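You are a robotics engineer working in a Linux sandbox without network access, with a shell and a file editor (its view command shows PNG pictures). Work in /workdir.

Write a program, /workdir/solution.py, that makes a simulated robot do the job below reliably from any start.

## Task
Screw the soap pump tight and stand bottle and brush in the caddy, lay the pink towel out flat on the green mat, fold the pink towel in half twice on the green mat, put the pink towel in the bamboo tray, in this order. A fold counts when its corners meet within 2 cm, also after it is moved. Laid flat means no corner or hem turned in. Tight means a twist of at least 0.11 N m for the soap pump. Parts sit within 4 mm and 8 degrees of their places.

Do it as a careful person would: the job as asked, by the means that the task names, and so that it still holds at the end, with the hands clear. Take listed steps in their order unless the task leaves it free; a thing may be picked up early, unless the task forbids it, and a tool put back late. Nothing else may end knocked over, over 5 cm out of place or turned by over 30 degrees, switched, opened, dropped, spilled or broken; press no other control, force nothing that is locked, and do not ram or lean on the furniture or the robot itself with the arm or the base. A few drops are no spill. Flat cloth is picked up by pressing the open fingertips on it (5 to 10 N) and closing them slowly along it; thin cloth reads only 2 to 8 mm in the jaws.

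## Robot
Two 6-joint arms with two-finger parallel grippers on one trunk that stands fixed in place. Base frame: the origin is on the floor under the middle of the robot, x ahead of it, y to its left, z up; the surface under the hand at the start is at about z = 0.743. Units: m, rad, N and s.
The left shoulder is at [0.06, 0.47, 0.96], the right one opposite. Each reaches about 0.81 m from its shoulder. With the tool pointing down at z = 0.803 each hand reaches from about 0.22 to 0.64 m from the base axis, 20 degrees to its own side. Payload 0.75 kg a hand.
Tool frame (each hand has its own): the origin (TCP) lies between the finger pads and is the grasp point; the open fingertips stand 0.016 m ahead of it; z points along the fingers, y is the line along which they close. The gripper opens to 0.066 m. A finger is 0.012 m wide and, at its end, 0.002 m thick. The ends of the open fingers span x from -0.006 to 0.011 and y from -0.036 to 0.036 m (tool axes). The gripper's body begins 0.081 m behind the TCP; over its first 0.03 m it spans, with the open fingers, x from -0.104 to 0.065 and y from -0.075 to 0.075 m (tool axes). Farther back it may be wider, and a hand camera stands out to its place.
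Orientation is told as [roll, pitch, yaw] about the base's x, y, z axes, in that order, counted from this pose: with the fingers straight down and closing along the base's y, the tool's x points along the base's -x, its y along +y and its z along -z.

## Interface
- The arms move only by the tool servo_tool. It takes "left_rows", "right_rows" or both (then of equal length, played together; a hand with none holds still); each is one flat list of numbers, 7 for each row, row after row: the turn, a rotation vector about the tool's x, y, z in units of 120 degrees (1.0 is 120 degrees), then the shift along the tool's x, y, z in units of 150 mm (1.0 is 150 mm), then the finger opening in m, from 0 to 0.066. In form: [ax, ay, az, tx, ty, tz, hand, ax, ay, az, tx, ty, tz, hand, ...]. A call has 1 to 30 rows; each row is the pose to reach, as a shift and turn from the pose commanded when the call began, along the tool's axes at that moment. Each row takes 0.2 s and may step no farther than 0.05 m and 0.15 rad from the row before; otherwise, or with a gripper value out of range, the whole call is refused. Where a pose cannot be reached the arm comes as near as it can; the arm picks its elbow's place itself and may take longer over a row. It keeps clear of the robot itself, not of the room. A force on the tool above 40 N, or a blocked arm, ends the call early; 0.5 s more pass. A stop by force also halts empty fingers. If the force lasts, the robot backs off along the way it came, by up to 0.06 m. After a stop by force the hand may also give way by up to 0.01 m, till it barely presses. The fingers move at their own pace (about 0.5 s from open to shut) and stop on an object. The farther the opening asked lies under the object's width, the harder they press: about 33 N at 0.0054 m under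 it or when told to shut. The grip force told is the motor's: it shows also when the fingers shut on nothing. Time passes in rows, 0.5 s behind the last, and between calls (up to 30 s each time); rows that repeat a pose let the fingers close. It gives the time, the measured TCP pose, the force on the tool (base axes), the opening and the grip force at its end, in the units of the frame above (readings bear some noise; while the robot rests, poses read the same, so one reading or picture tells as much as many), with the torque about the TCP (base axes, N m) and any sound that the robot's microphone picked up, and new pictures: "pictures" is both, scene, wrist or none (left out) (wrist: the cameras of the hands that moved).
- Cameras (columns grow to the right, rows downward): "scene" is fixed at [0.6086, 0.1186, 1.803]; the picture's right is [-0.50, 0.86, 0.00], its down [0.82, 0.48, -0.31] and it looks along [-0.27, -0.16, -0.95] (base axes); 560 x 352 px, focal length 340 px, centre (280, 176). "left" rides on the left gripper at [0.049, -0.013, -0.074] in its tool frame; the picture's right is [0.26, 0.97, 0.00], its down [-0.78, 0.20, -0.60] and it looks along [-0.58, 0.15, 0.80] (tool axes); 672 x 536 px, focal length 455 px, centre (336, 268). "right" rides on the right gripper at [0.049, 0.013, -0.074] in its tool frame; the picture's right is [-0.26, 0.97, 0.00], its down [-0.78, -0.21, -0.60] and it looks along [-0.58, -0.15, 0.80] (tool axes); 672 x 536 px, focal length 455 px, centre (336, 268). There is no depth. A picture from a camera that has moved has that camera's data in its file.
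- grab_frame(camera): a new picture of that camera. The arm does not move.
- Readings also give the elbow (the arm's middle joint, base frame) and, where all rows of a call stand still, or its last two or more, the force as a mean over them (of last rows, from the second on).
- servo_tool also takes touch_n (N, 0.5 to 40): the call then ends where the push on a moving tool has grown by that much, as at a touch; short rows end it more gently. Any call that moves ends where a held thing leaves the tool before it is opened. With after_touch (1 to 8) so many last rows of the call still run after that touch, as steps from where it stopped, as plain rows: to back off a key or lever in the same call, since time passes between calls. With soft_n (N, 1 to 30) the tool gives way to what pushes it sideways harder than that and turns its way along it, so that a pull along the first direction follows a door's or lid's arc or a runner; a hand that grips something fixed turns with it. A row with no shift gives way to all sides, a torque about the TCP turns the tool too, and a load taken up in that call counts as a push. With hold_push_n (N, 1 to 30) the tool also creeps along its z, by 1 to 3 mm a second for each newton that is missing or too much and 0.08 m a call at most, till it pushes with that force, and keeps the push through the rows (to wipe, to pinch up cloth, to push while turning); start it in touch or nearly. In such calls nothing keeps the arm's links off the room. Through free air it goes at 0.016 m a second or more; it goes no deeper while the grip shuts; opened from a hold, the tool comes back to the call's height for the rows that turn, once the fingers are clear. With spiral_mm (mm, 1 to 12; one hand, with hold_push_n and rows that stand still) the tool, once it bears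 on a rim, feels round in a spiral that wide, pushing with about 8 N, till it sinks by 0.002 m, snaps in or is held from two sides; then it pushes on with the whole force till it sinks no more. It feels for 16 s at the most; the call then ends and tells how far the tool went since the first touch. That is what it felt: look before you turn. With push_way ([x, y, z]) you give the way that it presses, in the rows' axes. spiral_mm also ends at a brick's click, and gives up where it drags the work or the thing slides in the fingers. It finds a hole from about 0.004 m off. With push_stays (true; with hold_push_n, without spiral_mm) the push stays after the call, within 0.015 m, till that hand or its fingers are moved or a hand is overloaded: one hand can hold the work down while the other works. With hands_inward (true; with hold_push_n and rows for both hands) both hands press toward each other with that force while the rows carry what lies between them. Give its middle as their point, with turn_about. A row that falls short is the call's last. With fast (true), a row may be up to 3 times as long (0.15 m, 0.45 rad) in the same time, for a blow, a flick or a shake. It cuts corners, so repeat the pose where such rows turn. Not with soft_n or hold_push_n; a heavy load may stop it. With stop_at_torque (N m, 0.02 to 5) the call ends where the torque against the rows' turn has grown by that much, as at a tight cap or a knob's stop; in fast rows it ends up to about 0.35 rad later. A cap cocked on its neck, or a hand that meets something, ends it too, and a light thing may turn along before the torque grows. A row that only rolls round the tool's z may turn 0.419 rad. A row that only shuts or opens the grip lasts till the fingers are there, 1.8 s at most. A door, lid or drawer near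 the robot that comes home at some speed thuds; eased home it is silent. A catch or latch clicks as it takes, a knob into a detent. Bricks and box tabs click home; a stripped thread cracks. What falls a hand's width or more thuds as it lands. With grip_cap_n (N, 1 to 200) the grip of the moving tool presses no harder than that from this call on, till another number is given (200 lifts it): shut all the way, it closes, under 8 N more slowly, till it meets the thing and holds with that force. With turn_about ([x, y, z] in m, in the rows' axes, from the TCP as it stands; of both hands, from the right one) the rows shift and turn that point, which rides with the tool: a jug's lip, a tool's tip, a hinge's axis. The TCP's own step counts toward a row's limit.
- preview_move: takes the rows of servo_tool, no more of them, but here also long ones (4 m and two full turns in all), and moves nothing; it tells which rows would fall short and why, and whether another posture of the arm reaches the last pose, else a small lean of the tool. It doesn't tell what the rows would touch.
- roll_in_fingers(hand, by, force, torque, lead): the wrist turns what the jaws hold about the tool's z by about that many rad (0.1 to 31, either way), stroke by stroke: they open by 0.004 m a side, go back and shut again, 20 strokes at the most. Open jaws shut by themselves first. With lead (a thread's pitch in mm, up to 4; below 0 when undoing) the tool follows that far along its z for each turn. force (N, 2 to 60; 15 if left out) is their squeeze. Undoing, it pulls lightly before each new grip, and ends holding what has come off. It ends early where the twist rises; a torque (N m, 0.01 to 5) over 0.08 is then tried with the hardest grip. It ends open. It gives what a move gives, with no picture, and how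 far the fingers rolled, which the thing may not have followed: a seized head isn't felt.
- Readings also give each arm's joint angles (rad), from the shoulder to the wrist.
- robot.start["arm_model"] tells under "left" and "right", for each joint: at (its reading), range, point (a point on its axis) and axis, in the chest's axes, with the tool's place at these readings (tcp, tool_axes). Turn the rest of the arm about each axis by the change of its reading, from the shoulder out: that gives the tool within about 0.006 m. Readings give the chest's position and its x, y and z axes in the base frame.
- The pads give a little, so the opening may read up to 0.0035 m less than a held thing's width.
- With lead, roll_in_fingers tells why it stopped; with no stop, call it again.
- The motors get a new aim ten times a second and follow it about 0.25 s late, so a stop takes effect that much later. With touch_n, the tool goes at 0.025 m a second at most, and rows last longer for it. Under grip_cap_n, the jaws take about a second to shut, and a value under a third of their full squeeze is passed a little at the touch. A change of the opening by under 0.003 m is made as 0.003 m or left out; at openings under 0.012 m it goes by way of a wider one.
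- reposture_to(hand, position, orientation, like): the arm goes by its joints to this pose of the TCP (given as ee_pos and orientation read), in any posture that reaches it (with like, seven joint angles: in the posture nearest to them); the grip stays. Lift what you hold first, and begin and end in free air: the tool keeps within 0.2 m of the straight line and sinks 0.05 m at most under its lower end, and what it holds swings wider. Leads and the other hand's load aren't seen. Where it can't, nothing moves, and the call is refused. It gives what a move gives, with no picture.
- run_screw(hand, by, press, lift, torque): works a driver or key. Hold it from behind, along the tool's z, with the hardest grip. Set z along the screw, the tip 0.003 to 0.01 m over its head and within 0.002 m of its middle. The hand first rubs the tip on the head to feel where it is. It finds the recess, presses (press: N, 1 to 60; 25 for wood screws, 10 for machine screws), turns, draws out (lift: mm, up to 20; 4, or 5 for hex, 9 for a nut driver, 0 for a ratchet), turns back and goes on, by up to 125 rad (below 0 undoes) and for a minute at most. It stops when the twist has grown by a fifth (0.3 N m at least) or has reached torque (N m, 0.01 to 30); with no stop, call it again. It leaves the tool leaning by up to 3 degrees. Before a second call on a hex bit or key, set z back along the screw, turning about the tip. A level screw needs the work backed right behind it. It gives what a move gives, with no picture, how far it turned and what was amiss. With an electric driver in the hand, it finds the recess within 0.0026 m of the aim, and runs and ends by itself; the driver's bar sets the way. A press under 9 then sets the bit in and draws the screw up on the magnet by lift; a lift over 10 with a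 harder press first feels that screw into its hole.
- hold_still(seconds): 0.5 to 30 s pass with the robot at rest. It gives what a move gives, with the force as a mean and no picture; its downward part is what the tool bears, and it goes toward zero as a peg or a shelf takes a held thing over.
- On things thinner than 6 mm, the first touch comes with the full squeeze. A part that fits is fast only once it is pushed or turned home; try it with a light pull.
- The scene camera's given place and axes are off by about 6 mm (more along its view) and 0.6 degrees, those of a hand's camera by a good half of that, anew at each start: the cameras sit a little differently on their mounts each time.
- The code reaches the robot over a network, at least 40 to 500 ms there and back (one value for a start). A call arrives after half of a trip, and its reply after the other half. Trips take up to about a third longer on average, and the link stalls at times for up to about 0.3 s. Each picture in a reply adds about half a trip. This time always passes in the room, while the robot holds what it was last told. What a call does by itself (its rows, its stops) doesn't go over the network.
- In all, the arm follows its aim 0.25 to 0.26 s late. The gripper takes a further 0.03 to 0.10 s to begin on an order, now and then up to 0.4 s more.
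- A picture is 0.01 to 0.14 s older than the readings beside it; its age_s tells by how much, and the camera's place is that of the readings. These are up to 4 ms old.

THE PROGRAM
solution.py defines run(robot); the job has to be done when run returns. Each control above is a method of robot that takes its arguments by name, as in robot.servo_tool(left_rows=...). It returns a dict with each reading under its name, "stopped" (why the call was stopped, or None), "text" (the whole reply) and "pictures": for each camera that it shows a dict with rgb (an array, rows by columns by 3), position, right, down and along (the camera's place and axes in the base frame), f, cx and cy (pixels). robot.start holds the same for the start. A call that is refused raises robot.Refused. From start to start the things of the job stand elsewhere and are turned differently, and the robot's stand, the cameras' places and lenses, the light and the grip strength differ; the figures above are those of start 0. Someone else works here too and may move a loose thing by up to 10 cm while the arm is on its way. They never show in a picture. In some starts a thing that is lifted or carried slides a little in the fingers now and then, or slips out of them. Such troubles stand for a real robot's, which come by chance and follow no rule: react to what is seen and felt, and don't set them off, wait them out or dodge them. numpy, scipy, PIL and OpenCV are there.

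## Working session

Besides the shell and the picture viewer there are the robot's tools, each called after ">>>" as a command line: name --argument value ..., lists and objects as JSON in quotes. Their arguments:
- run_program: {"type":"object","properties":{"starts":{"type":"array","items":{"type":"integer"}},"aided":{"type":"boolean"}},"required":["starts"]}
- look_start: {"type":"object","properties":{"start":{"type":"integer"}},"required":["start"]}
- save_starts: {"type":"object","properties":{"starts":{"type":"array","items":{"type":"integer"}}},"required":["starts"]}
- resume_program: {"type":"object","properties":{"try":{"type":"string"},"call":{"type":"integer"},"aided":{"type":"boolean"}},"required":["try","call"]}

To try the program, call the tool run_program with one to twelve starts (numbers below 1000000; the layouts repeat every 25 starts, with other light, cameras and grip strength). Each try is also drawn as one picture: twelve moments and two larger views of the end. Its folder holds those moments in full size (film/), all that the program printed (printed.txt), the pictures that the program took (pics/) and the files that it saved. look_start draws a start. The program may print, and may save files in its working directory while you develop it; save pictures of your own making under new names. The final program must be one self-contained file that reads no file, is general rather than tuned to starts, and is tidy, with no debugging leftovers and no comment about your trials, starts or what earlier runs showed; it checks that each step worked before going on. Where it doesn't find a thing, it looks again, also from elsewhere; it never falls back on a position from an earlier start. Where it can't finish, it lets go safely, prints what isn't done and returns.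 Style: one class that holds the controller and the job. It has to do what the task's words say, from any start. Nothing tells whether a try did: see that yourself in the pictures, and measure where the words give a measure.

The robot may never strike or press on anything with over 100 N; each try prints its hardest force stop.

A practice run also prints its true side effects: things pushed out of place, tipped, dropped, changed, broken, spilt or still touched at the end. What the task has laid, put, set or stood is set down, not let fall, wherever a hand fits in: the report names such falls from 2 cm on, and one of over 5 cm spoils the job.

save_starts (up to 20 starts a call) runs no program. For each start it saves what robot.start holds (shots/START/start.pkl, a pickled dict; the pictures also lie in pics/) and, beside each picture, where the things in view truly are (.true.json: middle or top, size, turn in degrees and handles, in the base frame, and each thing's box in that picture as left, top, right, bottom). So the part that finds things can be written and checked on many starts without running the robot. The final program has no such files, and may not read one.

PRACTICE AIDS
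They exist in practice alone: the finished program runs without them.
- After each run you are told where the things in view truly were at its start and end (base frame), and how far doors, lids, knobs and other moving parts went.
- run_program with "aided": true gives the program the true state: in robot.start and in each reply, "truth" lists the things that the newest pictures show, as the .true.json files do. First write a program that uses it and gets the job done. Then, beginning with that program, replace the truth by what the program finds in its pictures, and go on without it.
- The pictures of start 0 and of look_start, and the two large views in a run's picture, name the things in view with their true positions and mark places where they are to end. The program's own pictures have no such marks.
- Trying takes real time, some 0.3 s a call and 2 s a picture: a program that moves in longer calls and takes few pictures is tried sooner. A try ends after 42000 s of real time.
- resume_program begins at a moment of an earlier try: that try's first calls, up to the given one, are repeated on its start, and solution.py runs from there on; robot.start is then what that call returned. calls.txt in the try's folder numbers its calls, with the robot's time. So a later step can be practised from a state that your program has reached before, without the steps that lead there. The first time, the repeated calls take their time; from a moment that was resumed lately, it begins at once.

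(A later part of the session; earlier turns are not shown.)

```bash
cd /workdir; for s in 213 215 216 217 218 220 221 222 223; do echo "== $s"; grep -E "STACK|FOLD2|corner|@before|@shut|@lifted|@hanging|@over|@moved|gap tray|reach|TRAY|width|drift|press" runs/027_start$s/log.txt | awk '/FOLD2/{p=1} p{print} /TRAY/{p=0}' | grep -vE "^\S+ +(width|press|drift|@shut|@lifted)xx" | sed -E "s/\{'left': \[[^]]*\], 'right': /{/; s/\{'left': [0-9.]+, 'right': /{/" | cut -c1-210 | awk '/\] corner/{q=1} /FOLD2/{print; q=0} q{print}' ; done
```

```text
== 213
[777.7] FOLD2 15.0 [[0, 0, 0], [9, -4, 8], [6, -3, 13], [15, 0, 26]]
[782.6] corner [244.6 -70.8 761. ] [265.1 -50.3 744.4] [-0.1949 -0.1949 -0.9613]
[782.6] @before [[[249.0, -69.0, 759.0], [258.0, -66.0, 772.0], [243.0, -66.0, 746.0], [252.0, -70.0, 754.0]], {[270.6, -583.1, 1061.0]}, {66.0}]
[790.7] press [2.4] rise [-1.6] [[1.0, -0.3, 3.9]]
[800.5] drift [[5.4, -0.0, 2.1]]
[800.5] @shut [[[256.0, -60.0, 781.0], [263.0, -58.0, 785.0], [253.0, -61.0, 752.0], [261.0, -66.0, 764.0]], {[270.5, -50.3, 746.5]}, {8.2}]
[801.6] width [8.2]
[801.6] @lifted [[[258.0, -54.0, 808.0], [266.0, -51.0, 812.0], [255.0, -54.0, 780.0], [263.0, -59.0, 791.0]], {[273.2, -43.4, 774.0]}, {8.2}]
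[804.6] @hanging [[[282.0, -17.0, 1050.0], [291.0, -20.0, 1059.0], [283.0, -12.0, 1026.0], [293.0, -21.0, 1036.0]], {[302.2, -1.3, 1026.0]}, {7.6}]
[813.5] @over [[[459.0, -465.0, 781.0], [458.0, -451.0, 793.0], [463.0, -465.0, 757.0], [466.0, -456.0, 770.0]], {[452.3, -452.9, 752.3]}, {6.7}]
[827.0] gap tray 193 [[465.2, -458.4, 764.0], [467.1, -464.4, 764.0], [472.1, -473.9, 764.0], [2.0, 6.0], 6.3]
[827.0] @moved [[[467.0, -461.0, 768.0], [466.0, -458.0, 775.0], [465.0, -461.0, 754.0], [464.0, -462.0, 759.0]], {[458.0, -473.7, 942.9]}, {65.6}]
[836.3] reach [109.1  91.8]
[836.3] TRAY 4.5 [[0, 0, 0], [-1, -1, 5], [2, 0, 14], [1, 3, 21]]
== 215
[506.7] FOLD2 16.8 [[0, 0, 0], [-3, -4, 6], [5, -16, 14], [5, -3, 22]]
[511.7] corner [229.1 -83.3 761. ] [249.6 -62.8 744.4] [-0.1949 -0.1949 -0.9613]
[511.7] @before [[[239.0, -70.0, 768.0], [239.0, -83.0, 760.0], [231.0, -71.0, 752.0], [234.0, -67.0, 746.0]], {[263.0, -587.1, 1059.4]}, {65.7}]
[520.3] press [2.2] rise [-1.4] [[1.2, 1.7, 3.7]]
[527.5] drift [[-5.1, 5.4, 2.0]]
[527.5] @shut [[[242.0, -57.0, 782.0], [240.0, -69.0, 765.0], [237.0, -64.0, 764.0], [240.0, -67.0, 752.0]], {[244.5, -57.4, 746.3]}, {7.7}]
[528.7] width [7.7]
[528.7] @lifted [[[255.0, -56.0, 804.0], [251.0, -67.0, 787.0], [248.0, -62.0, 786.0], [251.0, -65.0, 774.0]], {[255.3, -56.5, 768.4]}, {7.7}]
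[531.7] @hanging [[[279.0, -12.0, 1059.0], [270.0, -20.0, 1038.0], [268.0, -15.0, 1035.0], [273.0, -16.0, 1026.0]], {[277.4, -7.1, 1024.2]}, {7.4}]
[540.3] @over [[[443.0, -437.0, 798.0], [461.0, -451.0, 776.0], [457.0, -453.0, 771.0], [460.0, -449.0, 763.0]], {[452.8, -444.3, 756.1]}, {5.6}]
[549.4] gap tray 116 [[456.8, -441.7, 764.0], [471.3, -463.6, 764.0], [473.3, -467.6, 764.0], [14.9, 21.6], 26.3]
[549.4] @moved [[[457.0, -442.0, 779.0], [472.0, -447.0, 763.0], [465.0, -449.0, 760.0], [451.0, -458.0, 749.0]], {[455.1, -466.3, 945.3]}, {66.0}]
[554.9] TRAY 23.7 [[0, 0, 0], [14, 9, 11], [21, 11, 14], [6, 16, 30]]
[973.2] FOLD2 28.2 [[0, 0, 0], [-11, 12, 12], [5, 1, 18], [17, 9, 25]]
== 216
[541.4] FOLD2 22.6 [[0, 0, 0], [7, -1, 10], [15, -7, 18], [-1, 9, 26]]
[546.7] corner [251.4 -66.  761. ] [272.1 -45.7 743. ] [ 0.  0. -1.]
[546.7] @before [[[264.0, -69.0, 764.0], [248.0, -53.0, 772.0], [249.0, -62.0, 746.0], [256.0, -63.0, 756.0]], {[266.6, -585.9, 1061.6]}, {66.0}]
[555.5] press [2.] rise [-1.6] [[-6.3, 1.9, 3.6]]
[565.5] drift [[-4.9, 0.7, 2.3]]
[565.5] @shut [[[263.0, -51.0, 756.0], [263.0, -50.0, 783.0], [254.0, -59.0, 746.0], [260.0, -50.0, 752.0]], {[267.2, -45.1, 745.3]}, {7.0}]
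[566.8] width [7.0]
[566.8] @lifted [[[267.0, -44.0, 785.0], [269.0, -44.0, 813.0], [258.0, -52.0, 776.0], [264.0, -43.0, 781.0]], {[271.0, -38.4, 774.5]}, {7.0}]
[570.0] @hanging [[[290.0, 6.0, 1042.0], [353.0, 92.0, 826.0], [281.0, -1.0, 1030.0], [287.0, 7.0, 1037.0]], {[294.2, 10.5, 1030.4]}, {7.0}]
[579.0] @over [[[363.0, -167.0, 746.0], [351.0, -249.0, 746.0], [452.0, -451.0, 761.0], [433.0, -387.0, 771.0]], {[454.7, -440.2, 746.6]}, {5.2}]
[587.6] gap tray 120 [[437.4, -438.9, 764.0], [437.4, -438.9, 764.0], [478.2, -462.3, 764.0], [0.0, 0.0], 0.0]
[587.6] @moved [[[363.0, -167.0, 746.0], [351.0, -249.0, 746.0], [452.0, -450.0, 764.0], [433.0, -387.0, 773.0]], {[462.4, -465.0, 937.2]}, {66.0}]
[597.3] reach [154.4 238.6]
[597.3] TRAY 296.7 [[0, 0, 0], [-19, 63, 9], [-89, 283, -18], [-101, 201, -18]]
[879.0] FOLD2 11.7 [[0, 0, 0], [-4, -5, 6], [-6, -10, 11], [-4, 0, 24]]
[884.1] corner [252. -79. 761.] [272.5 -58.5 743. ] [ 0.  0. -1.]
[884.1] @before [[[248.0, -81.0, 757.0], [250.0, -71.0, 770.0], [254.0, -71.0, 746.0], [250.0, -76.0, 752.0]], {[269.9, -583.7, 1061.6]}, {65.6}]
[893.0] press [4.6] rise [-1.5] [[-8.7, 6.7, 6.1]]
[898.9] drift [[-4.4, 10.8, 5.7]]
[898.9] @shut [[[253.0, -69.0, 755.0], [258.0, -63.0, 771.0], [256.0, -57.0, 749.0], [254.0, -61.0, 751.0]], {[268.1, -47.7, 748.7]}, {8.0}]
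[900.3] width [8.0]
[900.3] @lifted [[[257.0, -62.0, 785.0], [262.0, -56.0, 801.0], [260.0, -49.0, 779.0], [259.0, -54.0, 781.0]], {[272.1, -41.0, 778.9]}, {8.0}]
[903.7] @hanging [[[278.0, -22.0, 1037.0], [283.0, -18.0, 1052.0], [282.0, -10.0, 1031.0], [280.0, -15.0, 1033.0]], {[293.6, -3.3, 1031.7]}, {7.6}]
[912.5] @over [[[469.0, -451.0, 759.0], [463.0, -448.0, 775.0], [461.0, -451.0, 751.0], [463.0, -451.0, 755.0]], {[462.9, -438.2, 749.8]}, {7.0}]
[927.0] gap tray 197 [[480.4, -440.7, 764.0], [485.0, -447.4, 764.0], [474.8, -464.2, 764.0], [4.6, 6.7], 8.2]
[927.0] @moved [[[476.0, -449.0, 756.0], [470.0, -445.0, 769.0], [459.0, -447.0, 752.0], [468.0, -444.0, 754.0]], {[458.0, -467.7, 945.9]}, {66.0}]
[936.8] reach [120.5  90.7]
[936.8] TRAY 17.1 [[0, 0, 0], [9, 3, 2], [17, -2, 4], [11, 2, 17]]
== 217
[519.9] FOLD2 5.8 [[0, 0, 0], [1, 4, 7], [3, 0, 13], [3, 5, 22]]
[524.6] corner [236.6 -67.8 761. ] [257.1 -47.3 744.4] [-0.1949 -0.1949 -0.9613]
[524.6] @before [[[236.0, -66.0, 759.0], [236.0, -61.0, 768.0], [233.0, -66.0, 746.0], [234.0, -62.0, 753.0]], {[273.5, -584.2, 1065.7]}, {65.7}]
[532.5] press [1.5] rise [-1.6] [[-0.4, -1.6, 3.0]]
[536.2] drift [[0.0, -4.5, 1.8]]
[536.2] @shut [[[241.0, -58.0, 766.0], [241.0, -54.0, 775.0], [239.0, -63.0, 756.0], [241.0, -55.0, 759.0]], {[257.1, -51.8, 746.2]}, {37.0}]
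[538.7] width [8.6]
[538.7] @lifted [[[254.0, -42.0, 815.0], [256.0, -34.0, 822.0], [249.0, -45.0, 802.0], [251.0, -40.0, 804.0]], {[262.6, -38.1, 784.2]}, {8.6}]
[541.8] @hanging [[[277.0, -5.0, 1050.0], [281.0, 0.0, 1058.0], [273.0, -9.0, 1033.0], [276.0, -4.0, 1036.0]], {[288.2, 2.9, 1018.4]}, {7.9}]
[550.1] @over [[[442.0, -458.0, 791.0], [433.0, -448.0, 794.0], [455.0, -470.0, 771.0], [448.0, -464.0, 774.0]], {[447.7, -464.4, 753.2]}, {4.3}]
[558.3] gap tray 136 [[445.7, -459.7, 764.0], [452.4, -473.3, 764.0], [467.3, -487.1, 764.0], [7.8, 12.9], 15.1]
[558.3] @moved [[[453.0, -465.0, 779.0], [449.0, -457.0, 789.0], [458.0, -473.0, 760.0], [451.0, -470.0, 767.0]], {[449.3, -488.1, 939.7]}, {66.0}]
[567.6] reach [133.3  84.8]
[567.6] TRAY 18.4 [[0, 0, 0], [-7, 3, 7], [-5, 8, 19], [-9, 16, 29]]
== 218
[533.7] FOLD2 18.7 [[0, 0, 0], [9, -3, 7], [4, -7, 13], [18, -5, 23]]
[538.2] corner [254.3 -79.2 761. ] [274.3 -58.2 743. ] [ 0.  0. -1.]
[538.2] @before [[[261.0, -78.0, 759.0], [275.0, -76.0, 769.0], [257.0, -71.0, 746.0], [266.0, -74.0, 753.0]], {[270.0, -582.8, 1060.9]}, {66.1}]
[546.0] press [0.9] rise [-1.5] [[-2.0, 1.5, 2.5]]
[553.6] drift [[-3.8, 2.2, 0.7]]
[553.6] @shut [[[266.0, -70.0, 764.0], [273.0, -58.0, 783.0], [264.0, -67.0, 750.0], [270.0, -61.0, 756.0]], {[270.5, -56.0, 743.7]}, {9.0}]
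[555.1] width [7.3]
[555.1] @lifted [[[271.0, -63.0, 793.0], [277.0, -51.0, 812.0], [270.0, -59.0, 779.0], [275.0, -53.0, 785.0]], {[275.5, -48.8, 772.9]}, {7.3}]
[558.0] @hanging [[[294.0, -21.0, 1044.0], [304.0, -11.0, 1065.0], [293.0, -18.0, 1029.0], [299.0, -12.0, 1036.0]], {[298.8, -7.2, 1023.8]}, {7.0}]
[566.1] @over [[[517.0, -389.0, 772.0], [507.0, -379.0, 794.0], [518.0, -391.0, 753.0], [509.0, -384.0, 764.0]], {[503.9, -380.7, 751.3]}, {6.7}]
[573.9] gap tray 124 [[514.9, -381.0, 764.0], [515.1, -402.2, 764.0], [516.9, -413.1, 764.0], [1.0, 21.1], 21.2]
[573.9] @moved [[[519.0, -388.0, 758.0], [516.0, -381.0, 768.0], [509.0, -398.0, 753.0], [510.0, -385.0, 755.0]], {[489.7, -406.4, 940.4]}, {66.1}]
[578.8] TRAY 18.4 [[0, 0, 0], [1, 13, 2], [10, 10, 5], [7, 17, 15]]
== 220
[667.2] FOLD2 25.5 [[0, 0, 0], [8, -6, 12], [4, 1, 16], [25, 5, 30]]
[899.9] FOLD2 13.0 [[0, 0, 0], [-2, 2, 5], [-1, 2, 12], [5, 12, 28]]
[904.7] corner [251.3 -67.1 761. ] [272.4 -47.3 743. ] [ 0.  0. -1.]
[904.7] @before [[[247.0, -67.0, 751.0], [249.0, -69.0, 746.0], [254.0, -57.0, 774.0], [248.0, -67.0, 758.0]], {[272.0, -584.8, 1066.6]}, {65.6}]
[912.8] press [0.] rise [-1.6] [[1.6, 2.6, 1.6]]
[918.4] drift [[6.6, 0.2, 0.1]]
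[918.4] @shut [[[255.0, -62.0, 764.0], [254.0, -59.0, 754.0], [264.0, -54.0, 779.0], [260.0, -64.0, 769.0]], {[279.0, -47.0, 743.1]}, {8.8}]
[919.5] width [8.8]
[919.5] @lifted [[[256.0, -53.0, 796.0], [255.0, -50.0, 786.0], [264.0, -45.0, 811.0], [261.0, -55.0, 802.0]], {[279.0, -37.4, 775.9]}, {8.8}]
[922.6] @hanging [[[283.0, -18.0, 1051.0], [283.0, -14.0, 1041.0], [293.0, -11.0, 1067.0], [289.0, -21.0, 1056.0]], {[305.3, 0.0, 1030.7]}, {8.8}]
[931.2] @over [[[463.0, -472.0, 770.0], [465.0, -469.0, 760.0], [454.0, -457.0, 788.0], [466.0, -461.0, 775.0]], {[458.1, -445.2, 750.4]}, {8.0}]
[944.2] gap tray 228 [[467.6, -460.6, 764.0], [487.1, -461.0, 764.0], [476.4, -466.5, 764.0], [19.5, 0.4], 19.5]
[944.2] @moved [[[474.0, -465.0, 762.0], [477.0, -451.0, 756.0], [461.0, -463.0, 775.0], [475.0, -463.0, 768.0]], {[457.9, -464.2, 950.9]}, {66.0}]
[949.5] TRAY 20.0 [[0, 0, 0], [-3, -14, 6], [-2, -12, 12], [-16, -12, 19]]
== 221
[541.8] FOLD2 15.3 [[0, 0, 0], [-11, 2, 5], [-6, -7, 13], [-9, 8, 22]]
[547.4] corner [243.7 -64.2 761. ] [264.2 -43.7 744.4] [-0.1949 -0.1949 -0.9613]
[547.4] @before [[[243.0, -49.0, 768.0], [246.0, -64.0, 759.0], [241.0, -55.0, 751.0], [252.0, -57.0, 746.0]], {[267.9, -583.4, 1060.0]}, {65.9}]
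[556.6] press [-0.2] rise [-1.6] [[-2.5, -1.2, 1.4]]
[561.8] drift [[-5.3, -1.3, -0.1]]
[561.8] @shut [[[251.0, -47.0, 776.0], [251.0, -56.0, 763.0], [249.0, -53.0, 755.0], [253.0, -51.0, 745.0]], {[258.9, -45.0, 744.3]}, {7.1}]
[563.2] width [7.1]
[563.2] @lifted [[[260.0, -41.0, 799.0], [259.0, -51.0, 785.0], [258.0, -47.0, 778.0], [263.0, -45.0, 766.0]], {[267.3, -39.0, 766.5]}, {7.1}]
[566.6] @hanging [[[278.0, -5.0, 1053.0], [279.0, -9.0, 1035.0], [279.0, -4.0, 1029.0], [285.0, 3.0, 1020.0]], {[287.1, 7.9, 1022.1]}, {7.0}]
[575.8] @over [[[453.0, -450.0, 787.0], [464.0, -455.0, 768.0], [463.0, -456.0, 761.0], [287.0, -408.0, 755.0]], {[458.7, -448.5, 753.3]}, {6.3}]
[590.4] gap tray 119 [[456.7, -455.8, 764.0], [470.6, -456.0, 764.0], [477.7, -467.2, 764.0], [13.9, 0.1], 13.9]
[590.4] @moved [[[455.0, -455.0, 772.0], [466.0, -457.0, 762.0], [458.0, -457.0, 753.0], [286.0, -406.0, 755.0]], {[462.5, -466.1, 942.5]}, {65.7}]
[600.8] reach [130.9  91.5]
[600.8] TRAY 187.1 [[0, 0, 0], [172, -51, -2], [180, -51, 7], [169, -49, 17]]
== 222
[568.1] FOLD2 21.5 [[0, 0, 0], [-8, 7, 4], [0, -13, 9], [-2, 8, 26]]
[781.9] FOLD2 8.1 [[0, 0, 0], [-1, 8, 7], [1, 3, 15], [-1, 8, 25]]
[787.3] corner [260.8 -61.  761. ] [282.  -41.2 743. ] [ 0.  0. -1.]
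[787.3] @before [[[265.0, -63.0, 746.0], [264.0, -55.0, 753.0], [266.0, -60.0, 761.0], [264.0, -55.0, 771.0]], {[268.7, -582.7, 1062.2]}, {65.9}]
[796.1] press [1.9] rise [-1.7] [[-1.5, -1.2, 3.5]]
[803.7] drift [[-3.8, -1.6, 1.6]]
[803.7] @shut [[[268.0, -58.0, 748.0], [274.0, -50.0, 752.0], [269.0, -53.0, 770.0], [267.0, -50.0, 769.0]], {[278.2, -42.8, 744.6]}, {10.2}]
[805.0] width [9.9]
[805.0] @lifted [[[276.0, -54.0, 771.0], [282.0, -47.0, 775.0], [277.0, -50.0, 793.0], [276.0, -47.0, 791.0]], {[286.9, -40.1, 767.0]}, {9.9}]
[808.1] @hanging [[[293.0, -1.0, 1022.0], [298.0, 5.0, 1028.0], [293.0, 0.0, 1045.0], [292.0, 3.0, 1043.0]], {[305.0, 11.7, 1020.1]}, {9.9}]
[816.8] @over [[[456.0, -400.0, 760.0], [448.0, -396.0, 764.0], [452.0, -398.0, 779.0], [450.0, -403.0, 780.0]], {[440.6, -388.1, 754.0]}, {8.8}]
[831.2] gap tray 184 [[453.4, -403.4, 764.0], [462.4, -405.4, 764.0], [464.0, -406.4, 764.0], [9.0, 1.9], 9.2]
[831.2] @moved [[[462.0, -396.0, 753.0], [456.0, -389.0, 761.0], [457.0, -394.0, 771.0], [456.0, -401.0, 772.0]], {[448.9, -403.2, 943.3]}, {65.8}]
[841.2] reach [133.   91.6]
[841.2] TRAY 12.0 [[0, 0, 0], [-6, 7, 8], [-5, 2, 18], [-6, -5, 19]]
== 223
[561.6] FOLD2 16.1 [[0, 0, 0], [-1, 1, 8], [7, -13, 18], [4, 2, 20]]
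[567.5] corner [230.6 -73.9 761. ] [251.1 -53.4 744.4] [-0.1949 -0.1949 -0.9613]
[567.5] @before [[[230.0, -58.0, 766.0], [233.0, -73.0, 764.0], [225.0, -59.0, 754.0], [226.0, -60.0, 746.0]], {[268.7, -585.5, 1064.4]}, {66.0}]
[576.8] press [3.] rise [-1.5] [[-0.7, 0.2, 4.5]]
[584.5] drift [[-4.4, 6.1, 3.0]]
[584.5] @shut [[[237.0, -51.0, 773.0], [240.0, -54.0, 769.0], [235.0, -52.0, 762.0], [231.0, -60.0, 746.0]], {[246.7, -47.3, 747.4]}, {6.2}]
[586.5] width [6.2]
[586.5] @lifted [[[249.0, -49.0, 798.0], [252.0, -52.0, 794.0], [246.0, -51.0, 787.0], [243.0, -58.0, 771.0]], {[258.5, -46.6, 772.5]}, {6.2}]
[589.8] @hanging [[[273.0, -3.0, 1052.0], [272.0, -6.0, 1045.0], [267.0, -4.0, 1037.0], [266.0, -7.0, 1020.0]], {[281.6, 1.7, 1024.5]}, {6.2}]
[598.8] @over [[[442.0, -441.0, 786.0], [447.0, -443.0, 780.0], [451.0, -451.0, 769.0], [455.0, -452.0, 757.0]], {[456.9, -443.1, 752.3]}, {5.0}]
[608.3] gap tray 119 [[460.1, -439.9, 764.0], [471.5, -445.3, 764.0], [481.6, -465.7, 764.0], [11.5, 5.3], 12.6]
[608.3] @moved [[[453.0, -441.0, 780.0], [461.0, -440.0, 775.0], [454.0, -450.0, 764.0], [459.0, -442.0, 749.0]], {[467.4, -464.0, 940.8]}, {66.0}]
[618.7] reach [130.4  93.9]
[618.7] TRAY 12.2 [[0, 0, 0], [-5, -8, 15], [2, 2, 26], [-6, 1, 31]]
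```

```bash
cd /workdir; cat /tmp/c.py; cat /tmp/g1.py; for s in 213 215 216 217 218 220 221 222 223; do grep -E "gap tray|side" runs/027_start$s/log.txt | cut -c1-60; done; cat dev/pk.py
```

```text
import sys; sys.path.insert(0,"/workdir/dev")
from pk import *
# c.py cols crop scale run:n,n,n ... crops round the true corners
cols,crop,sc=int(sys.argv[1]),int(sys.argv[2]),float(sys.argv[3]); ims=[]
for a in sys.argv[4:]:
    run,ns=a.split(':'); r='/workdir/runs/'+run.replace('_','_start'); V=pickle.load(open(r+'/views.pkl','rb'))
    for n in map(int,ns.split(',')):
        v=SimpleNamespace(**V[n]); im=cv2.imread(r+'/v/%03d_%s.png'%(v.n,v.name))[...,::-1].copy(); im=np.clip(im*(200/v.white),0,255).astype(np.uint8)
        T=[x for x in (v.truth or []) if x['name']=='pink towel']; c=np.array([336,268.])
        if T:
            C=np.array(T[0]['own_corners']); P=project(v,C[np.argsort(C[:,2])]); c=np.median(P,0)
            for p,k in zip(P,[(0,0,255),(0,200,200),(255,255,0),(255,255,255)]): cv2.circle(im,tuple(np.int32(p)),2,k,-1)
        im=cv2.getRectSubPix(im,(crop,crop),tuple(map(float,c)))
        cv2.putText(im,f'{run[4:]} n{v.n}',(5,16),0,.5,(255,255,0),1); ims.append(im)
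tile(ims,cols,sc)
import re,glob,sys,ast,numpy as np
f=lambda a:str(np.int32(np.round(a)).tolist()).replace(' ','')
def marks(r):
    out=[]
    for l in open(r+'/log.txt'):
        m=re.match(r'\[ *([\d.]+)\] (\S+) ?(.*)',l)
        if not m: continue
        if m[2].startswith('@'):
            C,T,W=ast.literal_eval(m[3]); out.append((m[2][1:],float(m[1]),np.array(C),{h:np.array(t) for h,t in T.items()},W))
        else: out.append((m[2],float(m[1]),m[3]))
    return out
if __name__=='__main__':
  for r in sorted(glob.glob('/workdir/runs/%s_*'%sys.argv[1])):
    M=marks(r); order=None
    for i,m in enumerate(M):
        if m[0]=='order': order=ast.literal_eval(m[2])
        if m[0]=='shift' and m[2].startswith('2'):
            chk=[x for x in M[:i] if x[0]=='check'][-1]; seq=[]
            for x in M[i:]:
                if x[0] in('shut','lifted','over','pinned','opened','check'): seq.append(x)
                if x[0]=='check': break
            if len(seq)<6: continue
            sh=ast.literal_eval(m[2][m[2].index('{'):]); print(r[-3:],m[2][2:m[2].index('{')])
            for h,t,b in (('left',2,3),('right',1,0)):
                C0=chk[2][order]; s=''
                for x in seq:
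                    C=x[2][order]
                    s+=' %s T%s B%s'%(x[0][:3],f(np.r_[(C[t]-C0[t])[:2],C[t,2]-743]),f(np.r_[(C[b]-C0[b])[:2],C[b,2]-743])) if x[0] in('shut','over','opened','check') else ''
                print('   ',h[0],'want',f(sh[h]),'z0',f(C0[[t,b],2]-743),'w',seq[1][4][h],s)
[827.0] gap tray 193 [[465.2, -458.4, 764.0], [467.1, -464.4
[827.0] side
[549.4] gap tray 116 [[456.8, -441.7, 764.0], [471.3, -463.6
[549.4] side
[763.3] RETRY RuntimeError('the towel slipped from the finge
[587.6] gap tray 120 [[437.4, -438.9, 764.0], [437.4, -438.9
[587.6] side
[927.0] gap tray 197 [[480.4, -440.7, 764.0], [485.0, -447.4
[927.0] side
[558.3] gap tray 136 [[445.7, -459.7, 764.0], [452.4, -473.3
[558.3] side
[573.9] gap tray 124 [[514.9, -381.0, 764.0], [515.1, -402.2
[573.9] side
[746.9] RETRY RuntimeError('the towel slipped from the finge
[821.9] RETRY RuntimeError('the towel slipped from the finge
[944.2] gap tray 228 [[467.6, -460.6, 764.0], [487.1, -461.0
[944.2] side
[590.4] gap tray 119 [[456.7, -455.8, 764.0], [470.6, -456.0
[590.4] side
[831.2] gap tray 184 [[453.4, -403.4, 764.0], [462.4, -405.4
[831.2] side
[608.3] gap tray 119 [[460.1, -439.9, 764.0], [471.5, -445.3
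[608.3] side
import sys,pickle,cv2,numpy as np
sys.path.insert(0,'/workdir/dev')
from lib import *
def load(run):
    vs=pickle.load(open(f'/workdir/runs/{run}/views.pkl','rb')); out=[]
    for d in vs:
        v=SimpleNamespace(**d); v.rgb=cv2.imread(f'/workdir/runs/{run}/v/%03d_%s.png'%(v.n,v.name))[...,::-1].copy(); out.append(v)
    return out
def tile(ims,cols,scale=1.0,out='/workdir/dev/m1.png'):
    h=max(i.shape[0] for i in ims); w=max(i.shape[1] for i in ims); rows=-(-len(ims)//cols)
    M=np.zeros((rows*h,cols*w,3),np.uint8)
    for k,i in enumerate(ims): M[k//cols*h:k//cols*h+i.shape[0],k%cols*w:k%cols*w+i.shape[1]]=i
    cv2.imwrite(out,cv2.resize(M,None,fx=scale,fy=scale,interpolation=cv2.INTER_AREA)[...,::-1])
```

```bash
cd /workdir; cat dev/src/a_head.py | sed -n 1,110p; sed -n 1,239p dev/src/b_things.py
```

```text
"""Screws the pump on the soap bottle, fills the caddy, then spreads, folds and stows the towel."""
from contextlib import suppress
from types import SimpleNamespace

import cv2
import numpy as np
from scipy.ndimage import binary_fill_holes, gaussian_filter, gaussian_filter1d, map_coordinates
from scipy.optimize import least_squares
from scipy.spatial.transform import Rotation

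STEPS = ("screw the soap pump tight", "stand the bottle in the caddy", "stand the brush in the caddy",
         "lay the towel out flat", "fold the towel twice", "put the towel in the tray")
HANDS = ("left", "right")
SIDE = {"left": 1.0, "right": -1.0}
UP = np.array([0.0, 0.0, 1.0])
DOWNWARD = np.diag([-1.0, 1.0, -1.0])
OPEN = 0.066
TIP = 0.0165                # fingertips ahead of the TCP
PAD_X = 0.0025              # middle of the pads along the tool's x
TABLE_Z, MAT_Z = 0.740, 0.743
MAT_HALF = np.array([0.185, 0.26])
TRAY_HALF = np.array([0.145, 0.105])
TOWEL = np.array([0.297, 0.435])
LAYER = 0.006               # thickness of the towel
INSET = 0.018               # of a grip from the corner of the towel
FINGERTIP = np.array([0.0035, 0.0, TIP])
PRESS = 0.005               # aiming this far under a surface presses it with about 7 N
SAFE_Z = 0.94               # above everything on the table
PLATFORM_X, PLATFORM_Z = 0.175, 0.84
BASE_RADIUS = 0.1           # kept free round each shoulder
CELL = 0.002                # of the map of the table
GRID = np.stack(np.meshgrid(np.arange(0.17, 0.87, CELL), np.arange(-0.64, 0.46, CELL), 0.0, indexing="ij"), -1)[:, :, 0]

# Straight edges of a finger as the hand's camera sees them (tool axes, y counted from the pad).
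FINGER_EDGES = np.array([[[-1.25, 0.0, 16.5], [-21.7, 5.67, -40.0]],
                         [[-1.25, 0.0, 16.5], [2.8, 0.0, 16.7]],
                         [[8.42, 2.24, 16.9], [16.0, 17.8, -20.0]]]) / 1000
# Joint angles from which a hand's camera sees several edges of the mat.
SURVEY_POSTURES = np.array([[1.0, -0.3, 2.3, 0.0, 0.5, 2.0], [0.3, 0.6, 0.8, 0.9, 1.6, 1.5],
                            [1.1, -0.3, 2.3, -0.8, 1.0, 0.0], [0.0, 0.5, 1.4, 0.6, 1.9, -1.1],
                            [0.1, -0.7, 2.5, 0.5, 0.7, -2.6]])
PARK_POSTURE = np.array([-0.5, -0.45, 1.95, 0.0, 1.55, 0.0])
# Spots on the mat that suit the arms' reach: for the bottle, and for the pump lying and standing.
BOTTLE_SPOT, LYING_SPOT, STANDING_SPOT = np.array([[0.31, 0.03, MAT_Z], [0.33, 0.195, MAT_Z], [0.45, 0.11, MAT_Z]])


# ---------------------------------------------------------------- geometry

def turn(vector):
    return cv2.Rodrigues(np.asarray(vector, float))[0]


def turn_of(matrix):
    return Rotation.from_matrix(matrix).as_rotvec()


def turn_between(first, second):
    axis = np.cross(first, second)
    return unit(axis) * np.arctan2(norm(axis), first @ second)


def resampled(rows, count):
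    """So many rows in even steps along these, without the first."""
    times = np.linspace(0, len(rows) - 1, count + 1)[1:]
    return np.array([np.interp(times, np.arange(len(rows)), column) for column in rows.T]).T


def about_z(angle):
    c, s = np.cos(angle), np.sin(angle)
    return np.array([[c, -s, 0], [s, c, 0], [0, 0, 1]])


def about_y(angle):
    c, s = np.cos(angle), np.sin(angle)
    return np.array([[c, 0, s], [0, 1, 0], [-s, 0, c]])


def norm(vector):
    return np.linalg.norm(vector, axis=-1)


def unit(vector):
    return vector / (norm(vector)[..., None] + 1e-12)


def wrap(angle, period=2 * np.pi):
    return (angle + period / 2) % period - period / 2


def heading(vector):
    return np.arctan2(vector[1], vector[0])


def level(angle):
    return np.array([np.cos(angle), np.sin(angle), 0.0])


def at_height(point, z):
    return np.array([point[0], point[1], z])


def tool_axes(yaw, lean=0.0, toward=None):
    """Fingers down and turned by yaw, then swung by lean toward a heading (default: the yaw)."""
    toward = yaw if toward is None else toward
    return turn(lean * level(toward - np.pi / 2)) @ about_z(yaw) @ DOWNWARD


def arm_links(model, chest):
    """Link lengths and joint senses of an arm, from the robot's own description."""
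    points, axes, angles = np.array(model["point"]), np.array(model["axis"]), np.array(model["at"])
# ---------------------------------------------------------------- the small things in pictures

def lathed(*rings, middle=(0.0, 0.0)):
    """Points of a convex round body, from rings of (radius, height) in millimetres."""
    around = np.array([level(angle) for angle in np.linspace(0, 2 * np.pi, 24, endpoint=False)])
    return np.vstack([radius * around + [*middle, height] for radius, height in rings]) / 1000


def rounded_box(half_x, half_y, radius, bottom, top, x=0.0):
    return np.vstack([lathed((radius, bottom), (radius, top), middle=(x + i * (half_x - radius), k * (half_y - radius)))
                      for i in (-1, 1) for k in (-1, 1)])


def black(bright, red, blue):
    neutral = (np.abs(red) < 0.14) & (np.abs(red + blue - 0.04) < 0.2)
    return [neutral & (bright < limit) for limit in (0.3, 0.4, 0.5, 0.62, 0.76, 0.92)]


def slate(bright, red, blue):
    neutral = (np.abs(red) < 0.16) & (np.abs(red + blue - 0.06) < 0.18)
    return [neutral & (bright * np.exp(4 * (red - blue)) < limit) for limit in (0.36, 0.45, 0.55, 0.66, 0.78, 0.92)]


def amber(bright, red, blue):
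    return [(red - blue > 2 * limit) & (red > limit) & (blue < -0.03) & (bright < 0.9) for limit in (0.13, 0.2, 0.28)]


def wooden(bright, red, blue):
    return [(red - blue > limit) & (red > 0.08) & (red < 0.34) & (red + blue < 0) & (bright > 0.45) for limit in (0.3, 0.42)]


def bamboo(bright, red, blue):
    return [(red - blue > limit) & (red > 0.05) & (red + blue < 0.05) & (bright > 0.15) for limit in (0.3, 0.42, 0.54)]


def resting(height, tilt, roll, count, period=2 * np.pi):
    """The poses in which a thing can rest on the table, turned in so many steps."""
    return [(height * UP, about_z(period * k / count) @ about_y(tilt) @ about_z(roll)) for k in range(count)]


def shape_of(name, parts, masks, contrast, poses, columns, width=0.0, bulk=(), holes=(), cover=()):
    """A thing as convex parts, with how its colour stands out and the poses in which it rests.

    Columns (middle, radius) enclose it; bulk is more of it in other colours; cover may hide the parts."""
    return SimpleNamespace(name=name, parts=parts, masks=masks, contrast=contrast, poses=poses, columns=columns,
                           width=width, bulk=list(bulk), holes=holes, cover=cover, middle=np.vstack(parts).mean(0))


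SHOULDER = lathed((25, 69), (25, 78), (22.8, 85.5), (17.2, 90.5), (12, 94))
BOTTLE = shape_of("soap bottle", [SHOULDER, lathed((10, 90), (10, 108))], amber, [0.8, -1, -0.2], resting(0, 0, 0, 1),
                  [([0, 0, 0.082], 0.026)], 0.049, [lathed((26, 0), (26, 85), (12, 108))])
DISPENSER = shape_of("soap bottle with its pump", [SHOULDER], amber, BOTTLE.contrast, BOTTLE.poses,
                     [([0, 0, 0.112], 0.028)], 0.031, BOTTLE.bulk + [lathed((17, 90), (17, 140))],
                     cover=[lathed((17, 93), (17, 116), (11, 138))])
BRUSH = shape_of("brush", [lathed((18.5, 22), (18.5, 34)), lathed((8, 36), (13.5, 48), (15, 56), (13.4, 62), (7, 66))],
                 wooden, [1, 0, -1], resting(0, 0, 0, 1), [([0, 0, 0.047], 0.02)], 0.029, [lathed((20, 0), (20, 34))])
PUMP = shape_of("soap pump", [lathed((15.7, 0), (15.7, 17), (13.5, 21)), lathed((4.5, 20), (4.5, 36)),
                              lathed((9.7, 33.7), (9.7, 42.8)), rounded_box(13.4, 3, 1, 36.8, 41.8, 13.4)],
                black, [0, -1, 0], resting(0, 0, 0, 12) + resting(0.0195, 1.79, 1.32, 18) + resting(0.0195, 1.79, -1.32, 18),
                [([0, 0, 0.012], 0.02), ([0.012, 0, 0.035], 0.016)], 0.031)
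ROUND_PUMP = shape_of("pump without its nozzle", PUMP.parts[:-1], black, PUMP.contrast, [], [])
CADDY = shape_of("caddy", [rounded_box(68, 34, 12, 0, 34)], slate, [-2.2, 0, 1.2], resting(0, 0, 0, 15, np.pi),
                 [([x, 0, -0.004], 0.04) for x in (-0.036, 0, 0.036)],
                 holes=[lathed((26, 33.5), middle=(30, 0)), lathed((20, 33.5), middle=(-36, 0))])
IN_HOLE = [lathed((26.5, 30), (26.5, 93), (17, 102), (17, 124), (11, 146), middle=(30, 0))]
FILLED = shape_of("caddy with the bottle", CADDY.parts, slate, CADDY.contrast, resting(0, 0, 0, 30),
                  CADDY.columns + [([0.03, 0, 0.12], 0.028)], bulk=IN_HOLE, holes=CADDY.holes[1:], cover=IN_HOLE)
TRAY = shape_of("tray", [rounded_box(145, 105, 4, 0, 22)], bamboo, [1, 0, -1], resting(0, 0, 0, 36, np.pi), [])
SHAPES = {shape.name: shape for shape in (CADDY, FILLED, BOTTLE, DISPENSER, BRUSH, PUMP, TRAY)}
HOLES = {DISPENSER.name: np.array([0.030, 0, 0.034]), BRUSH.name: np.array([-0.036, 0, 0.034])}
NECK = np.array([0, 0, 0.108])
SCREWED = np.array([0, 0, 0.096])   # the pump's lower rim over the bottle's foot
COLLAR_GRIP = 0.0215        # of the TCP over the pump's lower rim
# How far a fit may stray from a pose (shift and turn): seen from afar, from close by, and in the fingers.
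ON_TABLE = np.array([0.008, 0.008, 0.0008, 0.003, 0.003, 0.2])
CLOSE_BY = np.array([0.008, 0.008, 0.004, 0.003, 0.003, 0.1])
IN_HAND = np.array([0.003, 0.003, 0.003, 0.006, 0.006, 0.06])


def placed(pose, points):
    return pose[0] + points @ pose[1].T


def in_frame(frame, pose):
    return (pose[0] - frame[0]) @ frame[1], frame[1].T @ pose[1]


def compose(frame, pose):
    return placed(frame, pose[0]), frame[1] @ pose[1]


def alike(first, second, distance, angle):
    return norm(first[0] - second[0]) < distance and norm(turn_of(first[1].T @ second[1])) < angle


def gripper_points(opening):
    """Points on the fingers, the body and the camera of a gripper (tool axes)."""
    fingers = [[x, side * (opening / 2 + y), TIP - h] for h in np.arange(0, 0.095, 0.012) for side in (1, -1)
               for x in (-0.003 - 0.37 * h, 0.009 + 0.2 * h) for y in (0, 0.002 + 0.42 * h)]
    body = [[x, y, z] for x in np.linspace(-0.104, 0.065, 8) for y in np.linspace(-0.075, 0.075, 7) for z in (-0.081, -0.13)]
    return np.array(fingers + body + [[x, y, -0.062] for x in (0.04, 0.065) for y in (-0.03, 0, 0.03)])


def hulls(view, parts):
    """For each convex part, the points that make its outline in a picture, and their pixels."""
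    for part in parts:
        pixels = project(view, part).astype(np.float32)
        order = cv2.convexHull(pixels, returnPoints=False)[:, 0]
        yield part[order], pixels[order]


def silhouette(view, parts):
    mask = np.zeros(view.rgb.shape[:2], np.uint8)
    for _, pixels in hulls(view, parts):
        cv2.fillConvexPoly(mask, np.int32(np.clip(pixels, -2000, 2000) * 8), 1, shift=3)
    return mask > 0


def contour(view, parts):
    """Points along the outline of a body, and the outward direction of each in the picture."""
    shapes, points, normals = list(hulls(view, parts)), [], []
    for corners, pixels in shapes:
        corners, pixels = np.vstack([corners, corners[:1]]), np.vstack([pixels, pixels[:1]])
        steps = np.diff(pixels, axis=0)
        marks = np.r_[0, np.cumsum(norm(steps))]
        along = np.arange(0.5, marks[-1], max(2.5, marks[-1] / 120))
        edge = np.searchsorted(marks, along) - 1
        spots = corners[edge] + (corners[edge + 1] - corners[edge]) * ((along - marks[edge]) / norm(steps)[edge])[:, None]
        outward = unit(steps[edge])[:, ::-1] * [1, -1]
        free = [all(cv2.pointPolygonTest(hull, tuple(pixel), False) < 0 for _, hull in shapes)
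                for pixel in project(view, spots) + 2 * outward]
        points.append(spots[free])
        normals.append(outward[free])
    return np.vstack(points), np.vstack(normals)


def fit_outline(view, shape, pose, spread, hidden=False, reach=0.008):
    """Moves a shape's pose until its outline lies on the edges in a picture.

    Returns the pose and the share of the visible outline that met an edge."""
    image = np.log(cv2.GaussianBlur(view.rgb.astype(np.float32), (0, 0), 0.8) + 8) @ np.float32(shape.contrast)
    hidden = (finger_mask(view) | hidden | silhouette(view, [placed(pose, part) for part in shape.cover])).astype(np.float32)
    centre, axes, change = placed(pose, shape.middle), pose[1], np.zeros(6)

    def moved(x):
        turned = turn(x[3:]) @ axes
        return centre + x[:3] - turned @ shape.middle, turned

    for reach in np.maximum(np.array([reach, reach / 2, 0.002, 0.001]) * view.f / norm(centre - view.position), 2):
        groups = [shape.parts] + [[hole] for hole in shape.holes]
        points, normals = map(np.vstack, zip(*(contour(view, [placed(pose, part) for part in group]) for group in groups)))
        pixels, steps = project(view, points), np.arange(-reach - 1, reach + 1.1, 0.5)
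        across = pixels[:, None] + normals[:, None] * steps[:, None]
        fall = -(np.gradient(sample(image, across), axis=1) * (sample(hidden, across) == 0))[:, 1:-1]
        visible = within(image, pixels, 4) & (sample(hidden, pixels) == 0)
        good = visible & (fall.max(1) > 0.015)
        found = pixels + normals * (steps[1] + 0.5 * peak_places(fall))[:, None]
        local = (points - pose[0]) @ pose[1]

        def misfit(x):
            return np.sum((project(view, placed(moved(x), local)) - found) * normals, 1)[good]

        def robust(x):
            values = 3 * misfit(x) / reach
            return np.r_[5 * x / spread, np.sign(values) * reach / 3 * np.sqrt(np.log1p(values ** 2))]

        change = least_squares(robust, change, x_scale=spread, max_nfev=12).x
        pose = moved(change)
    return pose, np.sum(np.abs(misfit(change)) < reach) / max(visible.sum(), 0.3 * len(points))


def ground_height(mat, point):
    return MAT_Z if np.all(np.abs(((point - at_height(mat, 0)) @ about_z(mat[2]))[:2]) < MAT_HALF) else TABLE_Z


def centroid(mask):
    moments = cv2.moments(mask.view(np.uint8), True)
    return np.array([moments["m10"], moments["m01"]]) / max(moments["m00"], 1)


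def showing(view, shape, pose):
    """The pixels in which a thing shows its own colour."""
    parts, cover = (silhouette(view, [placed(pose, part) for part in group]) for group in (shape.parts, shape.cover))
    return parts & ~cover


def match_blob(view, shape, blob, visible, mat):
    """The resting poses that put a thing's silhouette on a blob, each after its overlap with it."""
    middle, pixel, area = shape.middle, centroid(blob), np.count_nonzero(blob)
    options = []
    for origin, axes in shape.poses:
        height = placed((origin, axes), middle)[2]
        height += ground_height(mat, on_plane(view, pixel, TABLE_Z + height))
        spot = on_plane(view, pixel, height)
        drawn = showing(view, shape, (spot - axes @ middle, axes)) & visible
        if not (0.2 < spot[0] < 0.84 and (-0.6 if shape is TRAY else -0.27) < spot[1] < 0.62 and 0.4 < np.count_nonzero(drawn) / area < 2.5):
            break
        pose = on_plane(view, 2 * pixel - centroid(drawn), height) - axes @ middle, axes
        drawn = showing(view, shape, pose) & visible
        options.append((np.count_nonzero(drawn & blob) / np.count_nonzero(drawn | blob), pose))
    return options


def find(view, shape, mat, hidden=False):
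    """The pose of a thing that rests on the table in a picture, or None."""
    visible, options = ~(finger_mask(view) | hidden), []
    bright, red, blue = colours(view.rgb, view.white, 0.7)
    for mask in shape.masks(bright, red, blue):
        for blob in blobs(opened(mask & visible, 3 if view.name == "scene" else 5), 25)[:12]:
            blob = silhouette_of(blob)
            if shape.masks is not amber or np.median(red[blob]) > 0.3:
                options += match_blob(view, shape, blob, visible, mat)
    ranked, options = sorted(options, key=lambda option: -option[0]), []
    for overlap, pose in ranked:
        if overlap > 0.55 and len(options) < 4 and not any(alike(pose, other, 0.004, 0.4) for _, other in options):
            options.append((overlap, pose))
    if shape is CADDY:
        options += [(overlap, (pose[0], pose[1] @ about_z(np.pi))) for overlap, pose in options]
    fits = [(overlap, *fit_outline(view, shape, pose, ON_TABLE, hidden)) for overlap, pose in options]
    _, pose, quality = max(fits, key=lambda fit: fit[0] + 2 * fit[2], default=(0, None, 0))
    return pose if quality > 0.6 else None


def silhouette_of(blob):
    return cv2.fillPoly(np.zeros(blob.shape, np.uint8), [np.int32(outline(blob))], 1) > 0


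def facing_nozzle(view, foot):
    """The axes of an upright pump, from where the colour of its head reaches out beyond its round parts."""
    foot = fit_outline(view, ROUND_PUMP, (foot, np.eye(3)), CLOSE_BY / 2, reach=0.004)[0][0]
    bright, red, blue = colours(view.rgb, view.white)
    image = np.dstack([np.log(bright), 4 * red, 4 * blue])
    difference = image - np.median(sample(image, project(view, foot + lathed((5, 42.8)))), 0)
    body = silhouette(view, [foot + part * [1.13, 1.13, 1] for part in ROUND_PUMP.parts + [lathed((15.7, -4), (15.7, 0))]])
    likeness = np.clip(0.6 - norm(np.maximum(difference, [0, -9, -9])), -0.1, 0.3) * ~(finger_mask(view) | body)
    frames = [about_z(angle) for angle in np.radians(np.arange(0, 360, 8))]
    scores = [likeness[silhouette(view, [placed((foot, axes), PUMP.parts[-1])])].sum() for axes in frames]
    return frames[np.argmax(gaussian_filter1d(scores, 1.0, mode="wrap"))]
```

```bash
cd /workdir; python3 /tmp/c.py 4 260 1.4 027_213:195 027_215:118 027_216:199 027_217:138 027_218:126 027_220:230 027_221:121 027_222:186 027_223:121 027_221:119 027_216:197 027_220:228
```

```text
(no output)
```

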